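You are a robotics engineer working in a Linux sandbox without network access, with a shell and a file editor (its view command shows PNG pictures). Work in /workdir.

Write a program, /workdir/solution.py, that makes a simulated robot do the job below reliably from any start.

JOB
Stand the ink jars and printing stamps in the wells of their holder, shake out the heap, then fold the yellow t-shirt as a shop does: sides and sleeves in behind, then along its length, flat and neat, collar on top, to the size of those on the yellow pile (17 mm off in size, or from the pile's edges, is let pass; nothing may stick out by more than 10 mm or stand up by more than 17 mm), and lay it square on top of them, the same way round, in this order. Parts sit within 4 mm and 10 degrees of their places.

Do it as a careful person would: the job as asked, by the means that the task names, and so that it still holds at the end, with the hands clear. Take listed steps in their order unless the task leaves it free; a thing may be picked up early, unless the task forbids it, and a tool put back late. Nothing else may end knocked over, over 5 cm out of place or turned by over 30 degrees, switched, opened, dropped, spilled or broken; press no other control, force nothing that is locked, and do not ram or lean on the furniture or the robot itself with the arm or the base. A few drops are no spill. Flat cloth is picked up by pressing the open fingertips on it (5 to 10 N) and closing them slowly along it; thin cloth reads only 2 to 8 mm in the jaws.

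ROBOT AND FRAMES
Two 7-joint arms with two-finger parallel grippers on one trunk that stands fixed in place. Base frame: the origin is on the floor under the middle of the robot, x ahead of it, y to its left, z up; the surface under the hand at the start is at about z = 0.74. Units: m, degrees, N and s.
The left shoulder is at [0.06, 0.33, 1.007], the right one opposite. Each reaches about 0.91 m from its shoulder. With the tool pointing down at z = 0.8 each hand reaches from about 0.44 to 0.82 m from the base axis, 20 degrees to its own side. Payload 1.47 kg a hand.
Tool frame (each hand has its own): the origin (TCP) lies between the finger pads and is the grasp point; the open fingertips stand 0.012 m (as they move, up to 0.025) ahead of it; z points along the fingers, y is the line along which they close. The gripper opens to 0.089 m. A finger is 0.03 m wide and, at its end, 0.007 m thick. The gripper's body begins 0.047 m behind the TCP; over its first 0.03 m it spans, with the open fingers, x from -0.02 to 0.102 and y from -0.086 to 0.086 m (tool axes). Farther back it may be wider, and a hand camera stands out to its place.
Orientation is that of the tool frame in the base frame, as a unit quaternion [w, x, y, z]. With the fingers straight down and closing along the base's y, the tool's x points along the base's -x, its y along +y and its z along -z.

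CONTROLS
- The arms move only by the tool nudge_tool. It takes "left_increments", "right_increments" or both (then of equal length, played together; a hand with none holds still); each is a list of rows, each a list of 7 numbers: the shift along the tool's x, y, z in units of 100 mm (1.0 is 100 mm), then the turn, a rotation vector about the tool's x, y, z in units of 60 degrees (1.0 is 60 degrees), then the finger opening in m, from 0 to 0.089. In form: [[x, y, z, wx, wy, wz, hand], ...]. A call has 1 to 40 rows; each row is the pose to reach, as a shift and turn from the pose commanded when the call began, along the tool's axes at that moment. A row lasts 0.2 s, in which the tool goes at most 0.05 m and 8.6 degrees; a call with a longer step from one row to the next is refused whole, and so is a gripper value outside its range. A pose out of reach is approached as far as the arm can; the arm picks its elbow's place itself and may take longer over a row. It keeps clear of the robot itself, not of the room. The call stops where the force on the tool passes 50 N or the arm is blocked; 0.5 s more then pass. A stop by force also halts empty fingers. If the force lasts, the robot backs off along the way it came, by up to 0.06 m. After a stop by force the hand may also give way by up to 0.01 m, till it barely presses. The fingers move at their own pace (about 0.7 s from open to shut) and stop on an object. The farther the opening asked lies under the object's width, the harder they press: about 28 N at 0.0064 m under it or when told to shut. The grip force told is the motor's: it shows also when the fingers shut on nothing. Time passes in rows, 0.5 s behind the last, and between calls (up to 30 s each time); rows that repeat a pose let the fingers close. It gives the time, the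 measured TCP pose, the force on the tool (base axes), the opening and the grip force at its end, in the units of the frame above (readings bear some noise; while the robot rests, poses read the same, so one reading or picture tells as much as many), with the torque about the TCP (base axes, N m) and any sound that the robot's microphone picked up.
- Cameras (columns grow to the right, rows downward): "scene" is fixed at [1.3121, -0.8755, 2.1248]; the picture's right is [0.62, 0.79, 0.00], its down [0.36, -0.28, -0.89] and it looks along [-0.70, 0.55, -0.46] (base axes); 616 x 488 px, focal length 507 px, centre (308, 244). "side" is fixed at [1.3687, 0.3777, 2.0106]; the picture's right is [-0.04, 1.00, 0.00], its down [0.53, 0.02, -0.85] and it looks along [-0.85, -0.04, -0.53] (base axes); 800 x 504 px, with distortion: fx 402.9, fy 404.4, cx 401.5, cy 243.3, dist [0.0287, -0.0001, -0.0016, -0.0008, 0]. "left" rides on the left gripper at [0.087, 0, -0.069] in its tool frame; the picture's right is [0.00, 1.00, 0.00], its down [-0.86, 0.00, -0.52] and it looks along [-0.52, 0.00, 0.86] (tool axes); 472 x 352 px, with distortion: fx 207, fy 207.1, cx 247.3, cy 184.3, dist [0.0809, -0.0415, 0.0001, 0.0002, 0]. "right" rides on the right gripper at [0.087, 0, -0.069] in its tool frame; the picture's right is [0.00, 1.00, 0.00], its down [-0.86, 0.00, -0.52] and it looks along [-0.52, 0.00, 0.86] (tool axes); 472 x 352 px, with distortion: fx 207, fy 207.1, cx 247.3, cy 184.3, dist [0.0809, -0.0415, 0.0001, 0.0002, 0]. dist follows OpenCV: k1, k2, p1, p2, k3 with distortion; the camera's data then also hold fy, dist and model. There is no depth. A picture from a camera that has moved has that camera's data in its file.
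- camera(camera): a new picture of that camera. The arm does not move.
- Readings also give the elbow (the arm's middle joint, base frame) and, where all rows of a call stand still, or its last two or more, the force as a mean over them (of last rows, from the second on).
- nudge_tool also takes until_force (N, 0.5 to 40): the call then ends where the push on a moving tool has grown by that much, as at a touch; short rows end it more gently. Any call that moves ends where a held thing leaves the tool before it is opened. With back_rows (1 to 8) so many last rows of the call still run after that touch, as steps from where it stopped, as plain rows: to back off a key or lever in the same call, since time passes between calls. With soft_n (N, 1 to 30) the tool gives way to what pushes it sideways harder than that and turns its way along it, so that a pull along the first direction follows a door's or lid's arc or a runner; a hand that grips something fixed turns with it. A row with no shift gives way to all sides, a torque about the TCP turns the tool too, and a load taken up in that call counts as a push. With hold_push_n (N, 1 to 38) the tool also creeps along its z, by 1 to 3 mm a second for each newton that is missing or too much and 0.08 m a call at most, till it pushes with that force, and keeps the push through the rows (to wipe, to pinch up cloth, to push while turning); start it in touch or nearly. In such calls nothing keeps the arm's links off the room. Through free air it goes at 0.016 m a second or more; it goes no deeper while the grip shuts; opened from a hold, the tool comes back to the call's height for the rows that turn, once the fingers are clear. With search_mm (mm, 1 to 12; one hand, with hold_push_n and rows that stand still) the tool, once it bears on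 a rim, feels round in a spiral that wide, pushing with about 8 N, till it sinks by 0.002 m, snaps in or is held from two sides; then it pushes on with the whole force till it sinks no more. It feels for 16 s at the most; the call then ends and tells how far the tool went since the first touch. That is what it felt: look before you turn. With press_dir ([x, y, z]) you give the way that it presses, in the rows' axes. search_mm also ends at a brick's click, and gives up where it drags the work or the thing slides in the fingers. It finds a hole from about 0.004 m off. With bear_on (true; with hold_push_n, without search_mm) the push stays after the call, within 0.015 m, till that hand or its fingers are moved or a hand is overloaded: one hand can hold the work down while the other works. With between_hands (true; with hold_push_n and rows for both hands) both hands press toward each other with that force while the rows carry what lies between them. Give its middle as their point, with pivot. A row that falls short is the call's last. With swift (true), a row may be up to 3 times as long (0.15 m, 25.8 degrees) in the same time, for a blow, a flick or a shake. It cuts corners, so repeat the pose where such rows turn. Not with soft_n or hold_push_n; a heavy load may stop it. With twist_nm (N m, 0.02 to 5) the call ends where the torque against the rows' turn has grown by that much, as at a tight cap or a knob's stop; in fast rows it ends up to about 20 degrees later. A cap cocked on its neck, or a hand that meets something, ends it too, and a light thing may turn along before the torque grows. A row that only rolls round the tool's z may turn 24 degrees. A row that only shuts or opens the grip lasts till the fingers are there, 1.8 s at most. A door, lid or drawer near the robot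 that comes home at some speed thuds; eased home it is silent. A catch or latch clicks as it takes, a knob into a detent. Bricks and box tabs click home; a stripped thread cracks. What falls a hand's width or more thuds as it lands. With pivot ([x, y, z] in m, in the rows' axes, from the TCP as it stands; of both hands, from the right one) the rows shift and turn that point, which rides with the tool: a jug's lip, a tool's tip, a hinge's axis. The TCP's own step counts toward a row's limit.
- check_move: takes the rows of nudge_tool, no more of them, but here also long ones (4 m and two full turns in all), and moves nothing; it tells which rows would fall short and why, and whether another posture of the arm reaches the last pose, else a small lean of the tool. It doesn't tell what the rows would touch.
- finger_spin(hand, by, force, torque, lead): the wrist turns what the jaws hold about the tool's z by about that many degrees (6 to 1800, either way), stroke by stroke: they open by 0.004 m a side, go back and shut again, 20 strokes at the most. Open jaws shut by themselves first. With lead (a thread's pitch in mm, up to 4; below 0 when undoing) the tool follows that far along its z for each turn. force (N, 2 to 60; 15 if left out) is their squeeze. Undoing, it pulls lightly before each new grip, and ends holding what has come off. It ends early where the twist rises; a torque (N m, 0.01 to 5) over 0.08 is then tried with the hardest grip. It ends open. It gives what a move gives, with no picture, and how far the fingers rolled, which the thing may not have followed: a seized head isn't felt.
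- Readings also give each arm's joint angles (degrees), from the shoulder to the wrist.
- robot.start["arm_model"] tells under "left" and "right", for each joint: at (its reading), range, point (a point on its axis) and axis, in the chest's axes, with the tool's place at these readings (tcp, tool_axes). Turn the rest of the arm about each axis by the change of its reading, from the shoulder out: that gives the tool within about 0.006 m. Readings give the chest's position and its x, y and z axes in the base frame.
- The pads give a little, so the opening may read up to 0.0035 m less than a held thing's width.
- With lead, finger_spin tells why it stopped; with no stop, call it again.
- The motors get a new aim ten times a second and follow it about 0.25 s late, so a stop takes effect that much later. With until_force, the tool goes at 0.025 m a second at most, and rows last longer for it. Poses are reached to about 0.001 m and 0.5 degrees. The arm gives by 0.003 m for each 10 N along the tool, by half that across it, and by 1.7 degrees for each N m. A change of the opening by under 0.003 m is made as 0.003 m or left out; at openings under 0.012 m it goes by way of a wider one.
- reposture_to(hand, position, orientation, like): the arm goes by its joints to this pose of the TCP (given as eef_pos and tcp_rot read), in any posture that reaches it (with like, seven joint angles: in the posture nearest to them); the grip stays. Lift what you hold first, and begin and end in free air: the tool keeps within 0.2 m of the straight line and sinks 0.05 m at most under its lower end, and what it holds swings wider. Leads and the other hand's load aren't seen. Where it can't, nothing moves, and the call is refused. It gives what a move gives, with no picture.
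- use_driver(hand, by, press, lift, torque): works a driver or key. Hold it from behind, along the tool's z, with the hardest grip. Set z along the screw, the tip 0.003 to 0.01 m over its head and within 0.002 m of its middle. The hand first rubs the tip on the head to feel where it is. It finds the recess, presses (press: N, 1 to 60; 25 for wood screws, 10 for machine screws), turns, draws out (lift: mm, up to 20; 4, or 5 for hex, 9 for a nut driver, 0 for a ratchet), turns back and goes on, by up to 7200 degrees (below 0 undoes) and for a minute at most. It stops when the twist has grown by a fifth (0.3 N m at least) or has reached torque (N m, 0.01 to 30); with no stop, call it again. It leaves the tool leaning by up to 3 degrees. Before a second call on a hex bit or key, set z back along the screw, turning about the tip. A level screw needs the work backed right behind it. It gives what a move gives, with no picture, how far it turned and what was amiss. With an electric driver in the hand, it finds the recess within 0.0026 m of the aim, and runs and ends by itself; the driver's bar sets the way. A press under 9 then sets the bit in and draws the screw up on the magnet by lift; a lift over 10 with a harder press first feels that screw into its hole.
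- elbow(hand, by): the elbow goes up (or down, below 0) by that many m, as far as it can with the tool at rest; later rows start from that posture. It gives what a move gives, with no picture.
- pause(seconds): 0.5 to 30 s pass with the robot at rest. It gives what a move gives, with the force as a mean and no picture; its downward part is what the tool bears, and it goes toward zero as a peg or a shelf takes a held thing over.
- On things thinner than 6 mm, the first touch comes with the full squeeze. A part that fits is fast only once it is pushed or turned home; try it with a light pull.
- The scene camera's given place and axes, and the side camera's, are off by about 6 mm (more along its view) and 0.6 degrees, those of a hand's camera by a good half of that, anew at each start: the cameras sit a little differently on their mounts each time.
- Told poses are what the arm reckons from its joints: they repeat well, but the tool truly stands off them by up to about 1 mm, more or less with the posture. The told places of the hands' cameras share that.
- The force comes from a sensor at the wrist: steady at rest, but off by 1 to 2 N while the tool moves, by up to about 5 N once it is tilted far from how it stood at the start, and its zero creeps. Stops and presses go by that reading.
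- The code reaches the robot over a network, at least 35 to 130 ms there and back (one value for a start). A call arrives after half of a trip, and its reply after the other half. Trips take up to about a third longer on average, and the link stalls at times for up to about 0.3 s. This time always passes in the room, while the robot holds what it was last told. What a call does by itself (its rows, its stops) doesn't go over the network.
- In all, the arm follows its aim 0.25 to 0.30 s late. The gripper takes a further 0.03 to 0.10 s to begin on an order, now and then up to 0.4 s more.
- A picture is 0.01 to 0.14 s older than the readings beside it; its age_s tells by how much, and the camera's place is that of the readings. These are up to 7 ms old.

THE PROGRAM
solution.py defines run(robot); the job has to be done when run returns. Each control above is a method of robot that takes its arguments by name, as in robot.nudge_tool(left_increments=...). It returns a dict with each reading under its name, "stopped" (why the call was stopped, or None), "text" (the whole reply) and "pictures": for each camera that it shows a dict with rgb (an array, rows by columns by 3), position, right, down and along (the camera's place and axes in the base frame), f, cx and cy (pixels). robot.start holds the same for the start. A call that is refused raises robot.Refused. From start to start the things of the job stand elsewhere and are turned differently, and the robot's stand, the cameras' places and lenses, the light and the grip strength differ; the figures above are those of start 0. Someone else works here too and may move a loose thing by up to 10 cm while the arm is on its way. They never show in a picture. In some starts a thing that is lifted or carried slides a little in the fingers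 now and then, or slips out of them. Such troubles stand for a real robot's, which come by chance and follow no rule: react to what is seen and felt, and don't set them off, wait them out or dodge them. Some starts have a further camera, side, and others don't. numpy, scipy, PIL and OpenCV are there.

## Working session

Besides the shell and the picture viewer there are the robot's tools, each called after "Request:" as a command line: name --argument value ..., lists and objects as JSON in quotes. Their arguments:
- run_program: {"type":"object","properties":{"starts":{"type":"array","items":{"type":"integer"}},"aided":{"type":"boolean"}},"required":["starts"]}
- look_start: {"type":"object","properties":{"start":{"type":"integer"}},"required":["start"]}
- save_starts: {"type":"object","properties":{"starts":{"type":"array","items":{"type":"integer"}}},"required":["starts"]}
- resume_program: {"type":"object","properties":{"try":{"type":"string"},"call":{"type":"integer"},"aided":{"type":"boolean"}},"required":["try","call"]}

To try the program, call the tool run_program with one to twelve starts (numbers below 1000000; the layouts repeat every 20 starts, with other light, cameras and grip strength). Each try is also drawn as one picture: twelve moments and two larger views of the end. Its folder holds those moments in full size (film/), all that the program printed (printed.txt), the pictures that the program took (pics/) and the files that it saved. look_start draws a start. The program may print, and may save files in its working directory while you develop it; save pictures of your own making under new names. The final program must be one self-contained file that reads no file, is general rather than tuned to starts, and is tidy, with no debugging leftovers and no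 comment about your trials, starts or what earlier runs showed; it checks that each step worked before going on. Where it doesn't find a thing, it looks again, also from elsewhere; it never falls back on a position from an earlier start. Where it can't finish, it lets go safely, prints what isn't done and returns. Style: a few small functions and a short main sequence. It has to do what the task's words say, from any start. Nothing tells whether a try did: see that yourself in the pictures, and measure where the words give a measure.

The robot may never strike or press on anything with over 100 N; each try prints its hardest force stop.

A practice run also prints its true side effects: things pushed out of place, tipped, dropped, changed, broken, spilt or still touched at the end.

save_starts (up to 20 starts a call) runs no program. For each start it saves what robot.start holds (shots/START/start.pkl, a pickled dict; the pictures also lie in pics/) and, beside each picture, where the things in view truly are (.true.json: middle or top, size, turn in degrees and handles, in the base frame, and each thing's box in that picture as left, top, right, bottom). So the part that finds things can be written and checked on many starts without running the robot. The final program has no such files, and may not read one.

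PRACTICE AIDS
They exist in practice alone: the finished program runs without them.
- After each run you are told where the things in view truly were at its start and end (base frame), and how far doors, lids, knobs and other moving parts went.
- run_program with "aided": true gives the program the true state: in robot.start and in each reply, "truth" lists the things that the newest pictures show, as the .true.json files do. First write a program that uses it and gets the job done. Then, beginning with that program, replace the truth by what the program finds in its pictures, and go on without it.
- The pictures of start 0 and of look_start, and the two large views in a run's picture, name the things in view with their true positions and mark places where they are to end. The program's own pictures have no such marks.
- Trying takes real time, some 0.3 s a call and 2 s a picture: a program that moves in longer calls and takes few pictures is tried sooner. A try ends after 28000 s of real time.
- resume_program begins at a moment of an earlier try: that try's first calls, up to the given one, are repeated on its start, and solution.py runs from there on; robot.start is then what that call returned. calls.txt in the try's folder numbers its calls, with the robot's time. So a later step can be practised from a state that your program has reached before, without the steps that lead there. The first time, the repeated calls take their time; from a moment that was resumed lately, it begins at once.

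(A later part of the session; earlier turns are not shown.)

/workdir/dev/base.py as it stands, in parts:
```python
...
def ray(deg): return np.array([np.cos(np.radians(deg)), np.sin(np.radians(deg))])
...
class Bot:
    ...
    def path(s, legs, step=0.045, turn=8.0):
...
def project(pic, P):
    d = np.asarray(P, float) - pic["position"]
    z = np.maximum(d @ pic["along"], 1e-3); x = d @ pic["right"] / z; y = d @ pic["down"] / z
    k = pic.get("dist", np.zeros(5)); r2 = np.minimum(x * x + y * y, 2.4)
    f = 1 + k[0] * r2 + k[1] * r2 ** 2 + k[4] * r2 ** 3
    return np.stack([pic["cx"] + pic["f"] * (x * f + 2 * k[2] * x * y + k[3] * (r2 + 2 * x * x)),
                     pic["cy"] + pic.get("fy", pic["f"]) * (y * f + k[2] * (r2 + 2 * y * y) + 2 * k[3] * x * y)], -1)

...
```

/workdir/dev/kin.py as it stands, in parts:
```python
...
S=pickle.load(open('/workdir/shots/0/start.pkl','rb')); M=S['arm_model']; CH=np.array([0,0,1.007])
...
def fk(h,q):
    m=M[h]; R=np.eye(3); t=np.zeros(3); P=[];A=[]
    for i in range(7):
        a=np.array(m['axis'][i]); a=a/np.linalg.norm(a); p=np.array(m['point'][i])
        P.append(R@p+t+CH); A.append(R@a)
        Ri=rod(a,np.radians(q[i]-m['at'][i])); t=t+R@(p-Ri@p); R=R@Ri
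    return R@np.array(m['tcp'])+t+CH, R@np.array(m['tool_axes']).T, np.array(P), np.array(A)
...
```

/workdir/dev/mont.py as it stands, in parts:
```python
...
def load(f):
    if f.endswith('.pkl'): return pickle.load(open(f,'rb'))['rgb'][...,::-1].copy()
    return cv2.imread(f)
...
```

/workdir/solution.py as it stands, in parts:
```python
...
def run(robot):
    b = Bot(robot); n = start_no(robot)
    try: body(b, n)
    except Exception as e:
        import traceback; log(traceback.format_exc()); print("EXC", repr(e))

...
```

View /workdir/v/a.png

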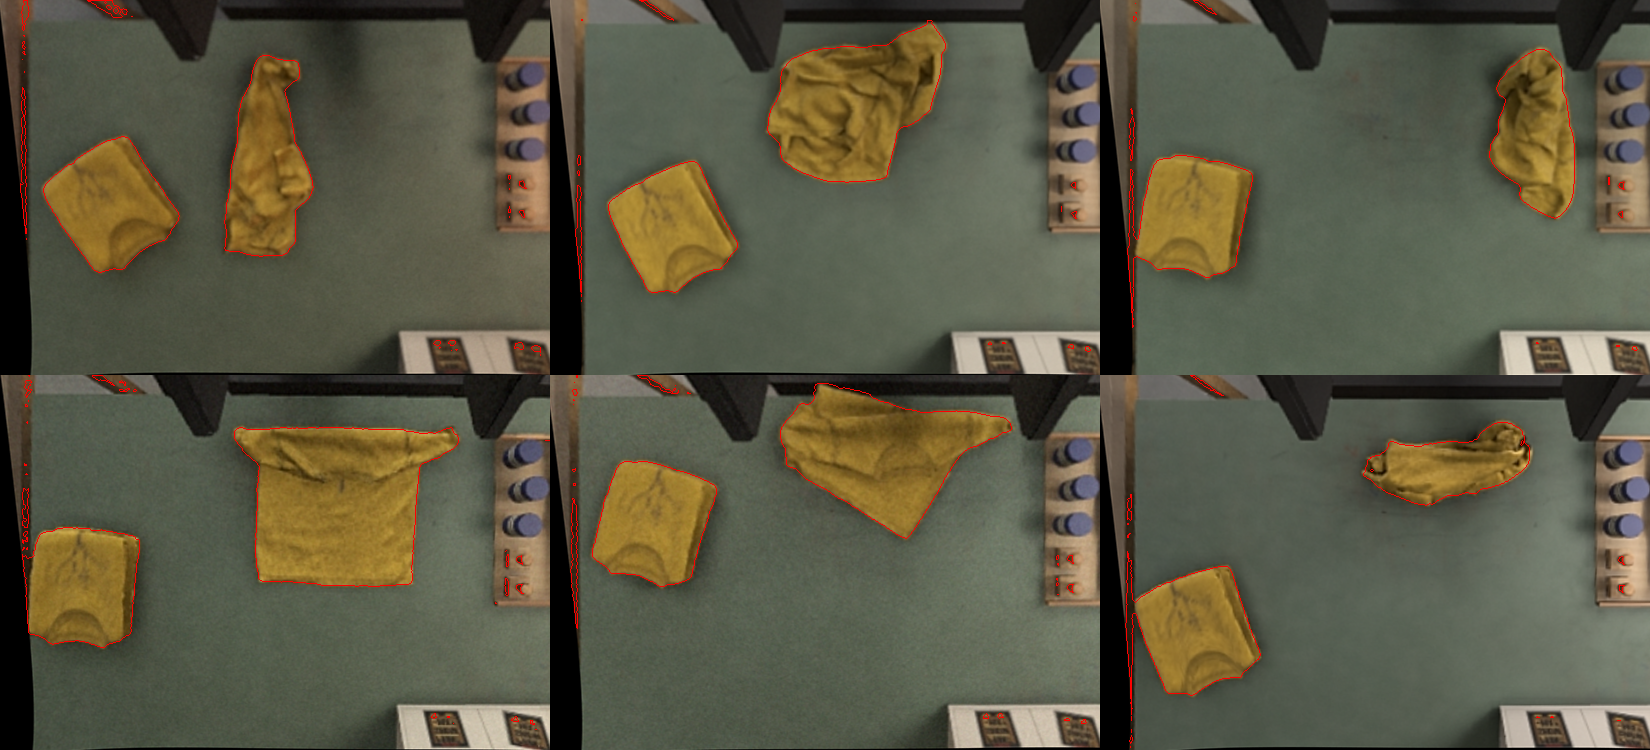

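```bash
cd /workdir; cat > dev/mock.py <<'EOF'
"""Kinematic stand-in for the robot: checks row limits, reach and arm clearance; pictures come from a callback."""
import sys, pickle, numpy as np, cv2
sys.path.insert(0,'/workdir/dev')
from kin import fk, M, Rot
import base
class Refused(Exception): pass
def ik(h,p,R,q0):
    q=np.array(q0,float); rg=np.array(M[h]['range'])
    for it in range(40):
        pp,RR,P,A=fk(h,q)
        e=np.r_[p-pp,0.3*Rot.from_matrix(R@RR.T).as_rotvec()]
        if np.linalg.norm(e)<3e-4 and it: break
        J=np.vstack([np.cross(A,pp-P).T,0.3*A.T]); Ji=J.T@np.linalg.inv(J@J.T+5e-4*np.eye(6))
        dq=Ji@e
        if it==0: dq+=(np.eye(7)-Ji@J)@np.radians([0,0,-0.15*q[2],0,0,0,0])
        dq*=min(1,0.3/max(1e-9,np.abs(dq).max())); q=np.clip(q+np.degrees(dq),rg[:,0],rg[:,1])
    return q
def spheres(h,q,g):
    p,R,P,A=fk(h,q); S=[]
    for a,b,r in ((P[0]-[0,0,.25],P[0],.06),(P[0],P[3],.06),(P[3],P[4],.052),(P[4],P[6],.05),(P[6],p-R[:,2]*.1,.045)):
        S+=[(*(a+(b-a)*k),r) for k in np.linspace(0,1,8)]
    for v,r in (([.08,0,-.07],.028),([.04,0,-.07],.025),([0,g/2+.015,-.05],.022),([0,-g/2-.015,-.05],.022),([0,g/2,.005],.015),([0,-g/2,.005],.015)): S.append((*(p+R@v),r))
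    return np.array(S)
class Mock:
    Refused=Refused
    def __init__(s,n,scene):
        s.start=pickle.load(open(f'/workdir/shots/{n}/start.pkl','rb')); s.scene=scene; s.t=0; s.k=0
        s.q={h:np.array(s.start[h+'_joint angles']) for h in M}; s.g={h:.089 for h in M}; s.f={h:0 for h in M}
    def read(s,stopped=None):
        r={'t':round(s.t,1),'stopped':stopped,'pictures':{},'text':''}
        for h in M:
            p,R,P,A=fk(h,s.q[h]); x,y,z,w=Rot.from_matrix(R).as_quat()
            r.update({h+'_eef_pos':p.round(4).tolist(),h+'_tcp_rot':[w,x,y,z],h+'_ft_force':[0,0,s.f[h]],h+'_torque':[0,0,0],h+'_finger_gap':round(max(s.g[h],s.scene.held(h,p)),4),h+'_grip_force':20.*(s.g[h]==0),h+'_joint angles':s.q[h].round(1).tolist(),h+'_elbow':P[3].tolist()})
        return r
    def nudge_tool(s,left_increments=None,right_increments=None,swift=False,until_force=None,**kw):
        s.k+=1; I={h:np.array(v) for h,v in (('left',left_increments),('right',right_increments)) if v is not None}
        P0={h:fk(h,s.q[h])[:2] for h in I}; m=3 if swift else 1; clear=9; short=0; stop=None; s.f={h:0 for h in M}
        for h,v in I.items():
            assert 1<=len(v)<=40 and (v[:,6]>=0).all() and (v[:,6]<=0.089).all(), v[:,6]
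            d=np.linalg.norm(np.diff(np.vstack([np.zeros(3),v[:,:3]]),axis=0),axis=1).max()/10
            R=Rot.from_rotvec(np.vstack([np.zeros(3),v[:,3:6]])*60,degrees=True); a=np.degrees((R[:-1].inv()*R[1:]).magnitude()).max()
            if d>0.05*m or a>8.6*m: raise Refused(f'{h} step {d} {a}')
        for i in range(len(v)):
            for h,v in I.items():
                p=P0[h][0]+P0[h][1]@v[i,:3]/10; R=P0[h][1]@Rot.from_rotvec(v[i,3:6]*60,degrees=True).as_matrix()
                s.q[h]=ik(h,p,R,s.q[h]); s.g[h]=v[i,6]; pp,RR=fk(h,s.q[h])[:2]
                e=np.linalg.norm(pp-p)+0.1*Rot.from_matrix(R@RR.T).magnitude()
                if e>short: short=e; where=(h,p.round(2),s.q[h].round())
                if until_force and (pp+RR[:,2]*.025)[2]<0.745: stop='touch'; s.f[h]=3
            A,B=(spheres(h,s.q[h],s.g[h]) for h in M)
            clear=min(clear,(np.linalg.norm(A[:,None,:3]-B[None,:,:3],axis=2)-A[:,None,3]-B[None,:,3]).min()); s.t+=.2
            if until_force and len(I)==2 and len(v)>15 and i==13: stop='taut'
            if stop: break
        s.t+=.6
        if short>0.004: print('  MOCK',s.k,'short',round(short,3),*where)
        if clear<0.02: print('  MOCK',s.k,'clearance',round(clear,3),{h:fk(h,s.q[h])[0].round(2).tolist() for h in M})
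        return s.read(stop)
    def pause(s,seconds): s.k+=1; s.t+=seconds; return s.read()
    def camera(s,camera):
        s.k+=1; pic=dict(s.start['pictures'][camera])
        if camera in M:
            p,R=fk(camera,s.q[camera])[:2]
            pic.update(position=p+R@[.087,0,-.069],right=R@[0,1,0],down=R@[-.857,0,-.515],along=R@[-.515,0,.857])
        im=np.zeros_like(pic['rgb']); im[:]=(85,100,80); polys,truth=s.scene.show()
        for poly,col in polys: cv2.fillPoly(im,[(base.project(pic,poly)*16).astype(np.int32)],col,cv2.LINE_AA,4)
        pic['rgb']=im
        return {'stopped':None,'pictures':{camera:pic},'truth':truth}
EOF
cat > dev/m2.py <<'EOF'
import sys,os; sys.path[:0]=['/workdir/dev','/workdir']
from mock import *
import solution as S
os.makedirs('/tmp/m',exist_ok=True); os.chdir('/tmp/m')
def place(P,o,head):
    a=base.ray(head); s=base.ray(head+90); return np.array([[*(np.array(o)+u*s+v*a),0.745] for u,v in P])
half=[(.152,0),(.152,.26),(.21,.25),(.245,.337),(.16,.41),(.06,.43)]
full=half+[(-u,v) for u,v in half[::-1]]
class Sc:
    i=0
    def held(s,h,p): return .004
    def show(s):
        s.i+=1; o=(.31,-.07)
        T=lambda P,o,hd:{'name':'yellow t-shirt','own_corners':place([(.152,0),(-.152,0),(.245,.337),(-.245,.337)],o,hd).tolist(),'neck':place([(0,.41)],o,hd)[0].tolist(),'lies_open':.9,'top_z':.75}
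        pile={'name':'folded','centre':[.6,-.7,.771],'yaw':(-56,-118)[n%2]}
        P,o,hd={1:([(0,0),(.07,.11),(0,.24),(-.08,.1)],(.37,-.25),118),2:([(0,0),(.07,.11),(0,.24),(-.08,.1)],(.37,-.25),118),3:([(.152,0),(.152,.3),(-.152,.3),(-.152,0)],(.57,-.2),180),4:(full,o,-28),5:([(min(u,.09),v) for u,v in full],o,-28),6:([(np.clip(u,-.09,.09),v) for u,v in full],o,-28)}.get(s.i,([(np.clip(u,-.09,.09),max(v,.2)) for u,v in full],o,-28))
        return [(place(P,o,hd),(150,115,25))],[T(P,o,hd),pile]
for n in map(int,sys.argv[1:]):
    print('start',n); open('log.txt','w'); m=Mock(n,Sc()); S.run(m); print(m.t)
EOF
python3 dev/m2.py 0 5 10; grep -A12 Traceback /tmp/m/log.txt
```

```text
start 0
124.40000000000087
start 5
124.40000000000087
start 10
116.60000000000078
```

Request:
run_program --starts '[0,1,2,3,4,5,6,7,8,9,10,11]' --aided true

```text
start 0: the program ran to its end; ended at 152 s after 59 calls; force stops 0; side effects: none; picture: runs/006_start0/film.png
truly, at the start (base frame, m): fabric ink jar middle [0.315, 0.128, 0.775], turned -90.0 degrees; fabric ink jar middle [0.383, 0.14, 0.775], turned -90.0 degrees; fabric ink jar middle [0.451, 0.128, 0.775], turned -90.0 degrees; printing stamp middle [0.516, 0.133, 0.767], turned -90.0 degrees; printing stamp middle [0.572, 0.133, 0.767], turned -90.0 degrees; yellow t-shirt middle [0.323, -0.133, 0.772], its own corners (two of the hem, then the upper outer ends) [[0.244, -0.138, 0.741], [0.316, -0.129, 0.741], [0.372, -0.231, 0.741], [0.268, -0.056, 0.741]], the middle of its top edge [0.407, -0.155, 0.745], 21% lying open; ink holder middle [0.44, 0.246, 0.757], turned -90.0 degrees; ink board middle [0.44, 0.188, 0.748], turned -90.0 degrees
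truly, at the end (base frame, m): fabric ink jar middle [0.315, 0.128, 0.775], turned -90.0 degrees; fabric ink jar middle [0.383, 0.14, 0.775], turned -90.0 degrees; fabric ink jar middle [0.451, 0.128, 0.775], turned -90.0 degrees; printing stamp middle [0.516, 0.133, 0.767], turned -90.0 degrees; printing stamp middle [0.572, 0.133, 0.767], turned -90.0 degrees; yellow t-shirt middle [0.587, -0.644, 0.798], its own corners (two of the hem, then the upper outer ends) [[0.564, -0.533, 0.767], [0.678, -0.666, 0.793], [0.684, -0.617, 0.741], [0.613, -0.547, 0.782]], the middle of its top edge [0.687, -0.599, 0.796], 28% lying open; folded yellow t-shirt middle [0.56, -0.659, 0.771], turned -56.0 degrees; folded yellow t-shirt middle [0.556, -0.661, 0.75], turned -58.0 degrees; ink holder middle [0.44, 0.246, 0.757], turned -90.0 degrees; ink board middle [0.44, 0.188, 0.748], turned -90.0 degrees

start 1: the program ran to its end; ended at 130 s after 53 calls; force stops 0; side effects: printed tee is still touched; picture: runs/006_start1/film.png
truly, at the start (base frame, m): fabric ink jar middle [0.315, 0.128, 0.775], turned -90.0 degrees; fabric ink jar middle [0.383, 0.14, 0.775], turned -90.0 degrees; fabric ink jar middle [0.451, 0.128, 0.775], turned -90.0 degrees; printing stamp middle [0.516, 0.133, 0.767], turned -90.0 degrees; printing stamp middle [0.572, 0.133, 0.767], turned -90.0 degrees; yellow t-shirt middle [0.323, -0.133, 0.772], its own corners (two of the hem, then the upper outer ends) [[0.244, -0.138, 0.741], [0.316, -0.129, 0.741], [0.372, -0.231, 0.741], [0.268, -0.056, 0.741]], the middle of its top edge [0.407, -0.155, 0.745], 21% lying open; ink holder middle [0.44, 0.246, 0.757], turned -90.0 degrees; ink board middle [0.44, 0.188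, 0.748], turned -90.0 degrees
truly, at the end (base frame, m): fabric ink jar middle [0.315, 0.128, 0.775], turned -90.0 degrees; fabric ink jar middle [0.383, 0.14, 0.775], turned -90.0 degrees; fabric ink jar middle [0.451, 0.128, 0.775], turned -90.0 degrees; printing stamp middle [0.516, 0.133, 0.767], turned -90.0 degrees; printing stamp middle [0.572, 0.133, 0.767], turned -90.0 degrees; yellow t-shirt middle [0.717, -0.593, 0.916], its own corners (two of the hem, then the upper outer ends) [[0.73, -0.531, 0.819], [0.751, -0.643, 0.856], [0.735, -0.568, 0.888], [0.676, -0.512, 0.799]], the middle of its top edge [0.764, -0.619, 0.798], 13% lying open; folded yellow t-shirt middle [0.603, -0.646, 0.771], turned -63.0 degrees; folded yellow t-shirt middle [0.599, -0.647, 0.75], turned -65.0 degrees; type leaflet middle [0.909, 0.108, 0.873], turned -90.0 degrees; ink board middle [0.44, 0.188, 0.748], turned -90.0 degrees
EXC Refused('row 1 steps farther than a row can; nothing moved')

start 2: the program ran to its end; ended at 153 s after 60 calls; force stops 1, the hardest at 50 N; side effects: none; picture: runs/006_start2/film.png
truly, at the start (base frame, m): fabric ink jar middle [0.315, 0.128, 0.775], turned -90.0 degrees; fabric ink jar middle [0.383, 0.14, 0.775], turned -90.0 degrees; fabric ink jar middle [0.451, 0.128, 0.775], turned -90.0 degrees; printing stamp middle [0.516, 0.133, 0.767], turned -90.0 degrees; printing stamp middle [0.572, 0.133, 0.767], turned -90.0 degrees; yellow t-shirt middle [0.317, -0.151, 0.772], its own corners (two of the hem, then the upper outer ends) [[0.396, -0.147, 0.741], [0.324, -0.156, 0.741], [0.268, -0.053, 0.741], [0.372, -0.228, 0.741]], the middle of its top edge [0.233, -0.129, 0.745], 21% lying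 open; ink holder middle [0.44, 0.246, 0.757], turned -90.0 degrees; ink board middle [0.44, 0.188, 0.748], turned -90.0 degrees
truly, at the end (base frame, m): fabric ink jar middle [0.315, 0.128, 0.775], turned -90.0 degrees; fabric ink jar middle [0.383, 0.14, 0.775], turned -90.0 degrees; fabric ink jar middle [0.451, 0.128, 0.775], turned -90.0 degrees; printing stamp middle [0.516, 0.133, 0.767], turned -90.0 degrees; printing stamp middle [0.572, 0.133, 0.767], turned -90.0 degrees; yellow t-shirt middle [0.585, -0.709, 0.8], its own corners (two of the hem, then the upper outer ends) [[0.662, -0.783, 0.813], [0.669, -0.666, 0.816], [0.632, -0.71, 0.809], [0.616, -0.661, 0.806]], the middle of its top edge [0.66, -0.744, 0.791], 24% lying open; folded yellow t-shirt middle [0.583, -0.708, 0.771], turned -100.0 degrees; folded yellow t-shirt middle [0.581, -0.709, 0.75], turned -102.0 degrees; ink holder middle [0.44, 0.246, 0.757], turned -90.0 degrees; ink board middle [0.44, 0.188, 0.748], turned -90.0 degrees

start 3: the program ran to its end; ended at 154 s after 59 calls; force stops 0; side effects: none; picture: runs/006_start3/film.png
truly, at the start (base frame, m): fabric ink jar middle [0.315, 0.128, 0.775], turned -90.0 degrees; fabric ink jar middle [0.383, 0.14, 0.775], turned -90.0 degrees; fabric ink jar middle [0.451, 0.128, 0.775], turned -90.0 degrees; printing stamp middle [0.516, 0.133, 0.767], turned -90.0 degrees; printing stamp middle [0.572, 0.133, 0.767], turned -90.0 degrees; yellow t-shirt middle [0.323, -0.133, 0.772], its own corners (two of the hem, then the upper outer ends) [[0.244, -0.138, 0.741], [0.316, -0.129, 0.741], [0.372, -0.231, 0.741], [0.268, -0.056, 0.741]], the middle of its top edge [0.407, -0.155, 0.745],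 21% lying open; ink board middle [0.44, 0.188, 0.748], turned -90.0 degrees; ink holder middle [0.44, 0.246, 0.757], turned -90.0 degrees
truly, at the end (base frame, m): fabric ink jar middle [0.315, 0.128, 0.775], turned -90.0 degrees; fabric ink jar middle [0.383, 0.14, 0.775], turned -90.0 degrees; fabric ink jar middle [0.451, 0.128, 0.775], turned -90.0 degrees; printing stamp middle [0.516, 0.133, 0.767], turned -90.0 degrees; printing stamp middle [0.572, 0.133, 0.767], turned -90.0 degrees; yellow t-shirt middle [0.6, -0.714, 0.803], its own corners (two of the hem, then the upper outer ends) [[0.678, -0.69, 0.823], [0.655, -0.776, 0.835], [0.675, -0.675, 0.819], [0.627, -0.676, 0.8]], the middle of its top edge [0.695, -0.762, 0.809], 23% lying open; folded yellow t-shirt middle [0.58, -0.718, 0.771], turned -94.0 degrees; folded yellow t-shirt middle [0.579, -0.718, 0.75], turned -97.0 degrees; ink holder middle [0.44, 0.246, 0.757], turned -90.0 degrees; ink board middle [0.44, 0.188, 0.748], turned -90.0 degrees

start 4: the program ran to its end; ended at 143 s after 61 calls; force stops 0; side effects: none; picture: runs/006_start4/film.png
truly, at the start (base frame, m): fabric ink jar middle [0.315, 0.128, 0.775], turned -90.0 degrees; fabric ink jar middle [0.383, 0.14, 0.775], turned -90.0 degrees; fabric ink jar middle [0.451, 0.128, 0.775], turned -90.0 degrees; printing stamp middle [0.516, 0.133, 0.767], turned -90.0 degrees; printing stamp middle [0.572, 0.133, 0.767], turned -90.0 degrees; yellow t-shirt middle [0.317, -0.151, 0.772], its own corners (two of the hem, then the upper outer ends) [[0.396, -0.147, 0.741], [0.324, -0.156, 0.741], [0.268, -0.053, 0.741], [0.372, -0.228, 0.741]], the middle of its top edge [0.233, -0.129, 0.745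], 21% lying open; ink holder middle [0.44, 0.246, 0.757], turned -90.0 degrees; ink board middle [0.44, 0.188, 0.748], turned -90.0 degrees
truly, at the end (base frame, m): fabric ink jar middle [0.315, 0.128, 0.775], turned -90.0 degrees; fabric ink jar middle [0.383, 0.14, 0.775], turned -90.0 degrees; fabric ink jar middle [0.451, 0.128, 0.775], turned -90.0 degrees; printing stamp middle [0.516, 0.133, 0.767], turned -90.0 degrees; printing stamp middle [0.572, 0.133, 0.767], turned -90.0 degrees; yellow t-shirt middle [0.564, -0.193, 0.753], its own corners (two of the hem, then the upper outer ends) [[0.631, -0.25, 0.759], [0.652, -0.175, 0.769], [0.584, -0.215, 0.75], [0.607, -0.159, 0.752]], the middle of its top edge [0.669, -0.266, 0.742], 29% lying open; folded yellow t-shirt middle [0.596, -0.623, 0.771], turned -118.0 degrees; folded yellow t-shirt middle [0.594, -0.614, 0.75], turned -121.0 degrees; type leaflet middle [0.909, 0.108, 0.873], turned -90.0 degrees; ink board middle [0.44, 0.188, 0.748], turned -90.0 degrees

start 5: the program ran to its end; ended at 145 s after 63 calls; force stops 0; side effects: none; picture: runs/006_start5/film.png
truly, at the start (base frame, m): fabric ink jar middle [0.315, 0.128, 0.775], turned -90.0 degrees; fabric ink jar middle [0.383, 0.14, 0.775], turned -90.0 degrees; fabric ink jar middle [0.451, 0.128, 0.775], turned -90.0 degrees; printing stamp middle [0.516, 0.133, 0.767], turned -90.0 degrees; printing stamp middle [0.572, 0.133, 0.767], turned -90.0 degrees; yellow t-shirt middle [0.323, -0.133, 0.772], its own corners (two of the hem, then the upper outer ends) [[0.244, -0.138, 0.741], [0.316, -0.129, 0.741], [0.372, -0.231, 0.741], [0.268, -0.056, 0.741]], the middle of its top edge [0.407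, -0.155, 0.745], 21% lying open; ink holder middle [0.44, 0.246, 0.757], turned -90.0 degrees; ink board middle [0.44, 0.188, 0.748], turned -90.0 degrees
truly, at the end (base frame, m): fabric ink jar middle [0.315, 0.128, 0.775], turned -90.0 degrees; fabric ink jar middle [0.383, 0.14, 0.775], turned -90.0 degrees; fabric ink jar middle [0.451, 0.128, 0.775], turned -90.0 degrees; printing stamp middle [0.516, 0.133, 0.767], turned -90.0 degrees; printing stamp middle [0.572, 0.133, 0.767], turned -90.0 degrees; yellow t-shirt middle [0.561, -0.196, 0.756], its own corners (two of the hem, then the upper outer ends) [[0.644, -0.162, 0.765], [0.585, -0.255, 0.785], [0.614, -0.178, 0.752], [0.579, -0.159, 0.759]], the middle of its top edge [0.681, -0.249, 0.742], 29% lying open; folded yellow t-shirt middle [0.57, -0.721, 0.771], turned -101.0 degrees; folded yellow t-shirt middle [0.568, -0.722, 0.75], turned -103.0 degrees; type leaflet middle [0.909, 0.108, 0.873], turned -90.0 degrees; ink board middle [0.44, 0.188, 0.748], turned -90.0 degrees; press leaflet middle [0.548, -0.522, 0.463], turned -90.0 degrees

start 6: the program ran to its end; ended at 153 s after 59 calls; force stops 0; side effects: none; picture: runs/006_start6/film.png
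truly, at the start (base frame, m): fabric ink jar middle [0.315, 0.128, 0.775], turned -90.0 degrees; fabric ink jar middle [0.383, 0.14, 0.775], turned -90.0 degrees; fabric ink jar middle [0.451, 0.128, 0.775], turned -90.0 degrees; printing stamp middle [0.516, 0.133, 0.767], turned -90.0 degrees; printing stamp middle [0.572, 0.133, 0.767], turned -90.0 degrees; yellow t-shirt middle [0.323, -0.133, 0.772], its own corners (two of the hem, then the upper outer ends) [[0.244, -0.138, 0.741], [0.316, -0.129, 0.741], [0.372, -0.231, 0.741], [0.268, -0.056, 0.741]], the middle of its top edge [0.407, -0.155, 0.745], 21% lying open; ink holder middle [0.44, 0.246, 0.757], turned -90.0 degrees; ink board middle [0.44, 0.188, 0.748], turned -90.0 degrees
truly, at the end (base frame, m): fabric ink jar middle [0.315, 0.128, 0.775], turned -90.0 degrees; fabric ink jar middle [0.383, 0.14, 0.775], turned -90.0 degrees; fabric ink jar middle [0.451, 0.128, 0.775], turned -90.0 degrees; printing stamp middle [0.516, 0.133, 0.767], turned -90.0 degrees; printing stamp middle [0.572, 0.133, 0.767], turned -90.0 degrees; yellow t-shirt middle [0.47, -0.751, 0.799], its own corners (two of the hem, then the upper outer ends) [[0.439, -0.719, 0.798], [0.447, -0.788, 0.795], [0.505, -0.727, 0.8], [0.432, -0.645, 0.762]], the middle of its top edge [0.59, -0.767, 0.792], 26% lying open; folded yellow t-shirt middle [0.515, -0.738, 0.771], turned -90.0 degrees; folded yellow t-shirt middle [0.513, -0.735, 0.75], turned -93.0 degrees; ink holder middle [0.44, 0.246, 0.757], turned -90.0 degrees; ink board middle [0.44, 0.188, 0.748], turned -90.0 degrees

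start 7: the program ran to its end; ended at 159 s after 62 calls; force stops 0; side effects: none; picture: runs/006_start7/film.png
truly, at the start (base frame, m): fabric ink jar middle [0.315, 0.128, 0.775], turned -90.0 degrees; fabric ink jar middle [0.383, 0.14, 0.775], turned -90.0 degrees; fabric ink jar middle [0.451, 0.128, 0.775], turned -90.0 degrees; printing stamp middle [0.516, 0.133, 0.767], turned -90.0 degrees; printing stamp middle [0.572, 0.133, 0.767], turned -90.0 degrees; yellow t-shirt middle [0.317, -0.151, 0.772], its own corners (two of the hem, then the upper outer ends) [[0.396, -0.147, 0.741], [0.324, -0.156, 0.741], [0.268, -0.053, 0.741], [0.372, -0.228, 0.741]], the middle of its top edge [0.233, -0.129, 0.745], 21% lying open; ink holder middle [0.44, 0.246, 0.757], turned -90.0 degrees; ink board middle [0.44, 0.188, 0.748], turned -90.0 degrees
truly, at the end (base frame, m): fabric ink jar middle [0.315, 0.128, 0.775], turned -90.0 degrees; fabric ink jar middle [0.383, 0.14, 0.775], turned -90.0 degrees; fabric ink jar middle [0.451, 0.128, 0.775], turned -90.0 degrees; printing stamp middle [0.516, 0.133, 0.767], turned -90.0 degrees; printing stamp middle [0.572, 0.133, 0.767], turned -90.0 degrees; yellow t-shirt middle [0.385, -0.662, 0.795], its own corners (two of the hem, then the upper outer ends) [[0.436, -0.736, 0.786], [0.368, -0.705, 0.817], [0.363, -0.538, 0.758], [0.447, -0.654, 0.791]], the middle of its top edge [0.461, -0.688, 0.786], 26% lying open; folded yellow t-shirt middle [0.451, -0.678, 0.771], turned -106.0 degrees; folded yellow t-shirt middle [0.449, -0.675, 0.75], turned -108.0 degrees; ink holder middle [0.44, 0.246, 0.757], turned -90.0 degrees; ink board middle [0.44, 0.188, 0.748], turned -90.0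 degrees

start 8: the program ran to its end; ended at 156 s after 59 calls; force stops 0; side effects: none; picture: runs/006_start8/film.png
truly, at the start (base frame, m): fabric ink jar middle [0.315, 0.128, 0.775], turned -90.0 degrees; fabric ink jar middle [0.383, 0.14, 0.775], turned -90.0 degrees; fabric ink jar middle [0.451, 0.128, 0.775], turned -90.0 degrees; printing stamp middle [0.516, 0.133, 0.767], turned -90.0 degrees; printing stamp middle [0.572, 0.133, 0.767], turned -90.0 degrees; yellow t-shirt middle [0.317, -0.151, 0.772], its own corners (two of the hem, then the upper outer ends) [[0.396, -0.147, 0.741], [0.324, -0.156, 0.741], [0.268, -0.053, 0.741], [0.372, -0.228, 0.741]], the middle of its top edge [0.233, -0.129, 0.745], 21% lying open; ink holder middle [0.44, 0.246, 0.757], turned -90.0 degrees; ink board middle [0.44, 0.188, 0.748], turned -90.0 degrees
truly, at the end (base frame, m): fabric ink jar middle [0.315, 0.128, 0.775], turned -90.0 degrees; fabric ink jar middle [0.383, 0.14, 0.775], turned -90.0 degrees; fabric ink jar middle [0.451, 0.128, 0.775], turned -90.0 degrees; printing stamp middle [0.516, 0.133, 0.767], turned -90.0 degrees; printing stamp middle [0.572, 0.133, 0.767], turned -90.0 degrees; yellow t-shirt middle [0.65, -0.681, 0.794], its own corners (two of the hem, then the upper outer ends) [[0.745, -0.698, 0.801], [0.725, -0.624, 0.787], [0.672, -0.696, 0.789], [0.666, -0.639, 0.797]], the middle of its top edge [0.762, -0.637, 0.784], 28% lying open; folded yellow t-shirt middle [0.658, -0.692, 0.75], turned -72.0 degrees; folded yellow t-shirt middle [0.662, -0.701, 0.771], turned -69.0 degrees; ink holder middle [0.44, 0.246, 0.757], turned -90.0 degrees; ink board middle [0.44, 0.188, 0.748], turned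 -90.0 degrees

start 9: the program ran to its end; ended at 142 s after 60 calls; force stops 0; side effects: none; picture: runs/006_start9/film.png
truly, at the start (base frame, m): fabric ink jar middle [0.315, 0.128, 0.775], turned -90.0 degrees; fabric ink jar middle [0.383, 0.14, 0.775], turned -90.0 degrees; fabric ink jar middle [0.451, 0.128, 0.775], turned -90.0 degrees; printing stamp middle [0.516, 0.133, 0.767], turned -90.0 degrees; printing stamp middle [0.572, 0.133, 0.767], turned -90.0 degrees; yellow t-shirt middle [0.317, -0.151, 0.772], its own corners (two of the hem, then the upper outer ends) [[0.396, -0.147, 0.741], [0.324, -0.156, 0.741], [0.268, -0.053, 0.741], [0.372, -0.228, 0.741]], the middle of its top edge [0.233, -0.129, 0.745], 21% lying open; ink holder middle [0.44, 0.246, 0.757], turned -90.0 degrees; ink board middle [0.44, 0.188, 0.748], turned -90.0 degrees
truly, at the end (base frame, m): fabric ink jar middle [0.315, 0.128, 0.775], turned -90.0 degrees; fabric ink jar middle [0.383, 0.14, 0.775], turned -90.0 degrees; fabric ink jar middle [0.451, 0.128, 0.775], turned -90.0 degrees; printing stamp middle [0.516, 0.133, 0.767], turned -90.0 degrees; printing stamp middle [0.572, 0.133, 0.767], turned -90.0 degrees; yellow t-shirt middle [0.614, -0.623, 0.785], its own corners (two of the hem, then the upper outer ends) [[0.647, -0.671, 0.825], [0.703, -0.602, 0.79], [0.645, -0.638, 0.796], [0.637, -0.603, 0.802]], the middle of its top edge [0.731, -0.648, 0.782], 28% lying open; folded yellow t-shirt middle [0.615, -0.669, 0.75], turned -110.0 degrees; folded yellow t-shirt middle [0.614, -0.682, 0.771], turned -106.0 degrees; ink holder middle [0.44, 0.246, 0.757], turned -90.0 degrees; ink board middle [0.44, 0.188, 0.748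], turned -90.0 degrees

start 10: the program ran to its end; ended at 141 s after 57 calls; force stops 0; side effects: none; picture: runs/006_start10/film.png
truly, at the start (base frame, m): fabric ink jar middle [0.315, 0.128, 0.775], turned -90.0 degrees; fabric ink jar middle [0.383, 0.14, 0.775], turned -90.0 degrees; fabric ink jar middle [0.451, 0.128, 0.775], turned -90.0 degrees; printing stamp middle [0.516, 0.133, 0.767], turned -90.0 degrees; printing stamp middle [0.572, 0.133, 0.767], turned -90.0 degrees; yellow t-shirt middle [0.317, -0.151, 0.772], its own corners (two of the hem, then the upper outer ends) [[0.396, -0.147, 0.741], [0.324, -0.156, 0.741], [0.268, -0.053, 0.741], [0.372, -0.228, 0.741]], the middle of its top edge [0.233, -0.129, 0.745], 21% lying open; ink holder middle [0.44, 0.246, 0.757], turned -90.0 degrees; ink board middle [0.44, 0.188, 0.748], turned -90.0 degrees
truly, at the end (base frame, m): fabric ink jar middle [0.315, 0.128, 0.775], turned -90.0 degrees; fabric ink jar middle [0.383, 0.14, 0.775], turned -90.0 degrees; fabric ink jar middle [0.451, 0.128, 0.775], turned -90.0 degrees; printing stamp middle [0.516, 0.133, 0.767], turned -90.0 degrees; printing stamp middle [0.572, 0.133, 0.767], turned -90.0 degrees; yellow t-shirt middle [0.638, -0.67, 0.787], its own corners (two of the hem, then the upper outer ends) [[0.71, -0.726, 0.812], [0.733, -0.632, 0.783], [0.693, -0.647, 0.794], [0.669, -0.618, 0.79]], the middle of its top edge [0.755, -0.701, 0.785], 28% lying open; folded yellow t-shirt middle [0.642, -0.707, 0.75], turned -105.0 degrees; folded yellow t-shirt middle [0.644, -0.714, 0.771], turned -101.0 degrees; type leaflet middle [0.909, 0.108, 0.873], turned -90.0 degrees; ink board middle [0.44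, 0.188, 0.748], turned -90.0 degrees

start 11: the program ran to its end; ended at 141 s after 58 calls; force stops 0; side effects: none; picture: runs/006_start11/film.png
truly, at the start (base frame, m): fabric ink jar middle [0.315, 0.128, 0.775], turned -90.0 degrees; fabric ink jar middle [0.383, 0.14, 0.775], turned -90.0 degrees; fabric ink jar middle [0.451, 0.128, 0.775], turned -90.0 degrees; printing stamp middle [0.516, 0.133, 0.767], turned -90.0 degrees; printing stamp middle [0.572, 0.133, 0.767], turned -90.0 degrees; yellow t-shirt middle [0.323, -0.133, 0.772], its own corners (two of the hem, then the upper outer ends) [[0.244, -0.138, 0.741], [0.316, -0.129, 0.741], [0.372, -0.231, 0.741], [0.268, -0.056, 0.741]], the middle of its top edge [0.407, -0.155, 0.745], 21% lying open; ink holder middle [0.44, 0.246, 0.757], turned -90.0 degrees; ink board middle [0.44, 0.188, 0.748], turned -90.0 degrees
truly, at the end (base frame, m): fabric ink jar middle [0.315, 0.128, 0.775], turned -90.0 degrees; fabric ink jar middle [0.383, 0.14, 0.775], turned -90.0 degrees; fabric ink jar middle [0.451, 0.128, 0.775], turned -90.0 degrees; printing stamp middle [0.516, 0.133, 0.767], turned -90.0 degrees; printing stamp middle [0.572, 0.133, 0.767], turned -90.0 degrees; yellow t-shirt middle [0.583, -0.725, 0.783], its own corners (two of the hem, then the upper outer ends) [[0.67, -0.667, 0.775], [0.674, -0.769, 0.798], [0.609, -0.683, 0.783], [0.588, -0.671, 0.782]], the middle of its top edge [0.696, -0.713, 0.783], 29% lying open; folded yellow t-shirt middle [0.595, -0.77, 0.75], turned -90.0 degrees; folded yellow t-shirt middle [0.597, -0.783, 0.771], turned -87.0 degrees; ink holder middle [0.44, 0.246, 0.757], turned -90.0 degrees; ink board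 middle [0.44, 0.188, 0.748], turned -90.0 degrees
```

```bash
cd /workdir; PAT='shot_00[3-9]_[ABSL]' K=2 python3 dev/omont.py v/a.png 0.55 $(ls -dv runs/006_*)
```

```text
(no output)
```

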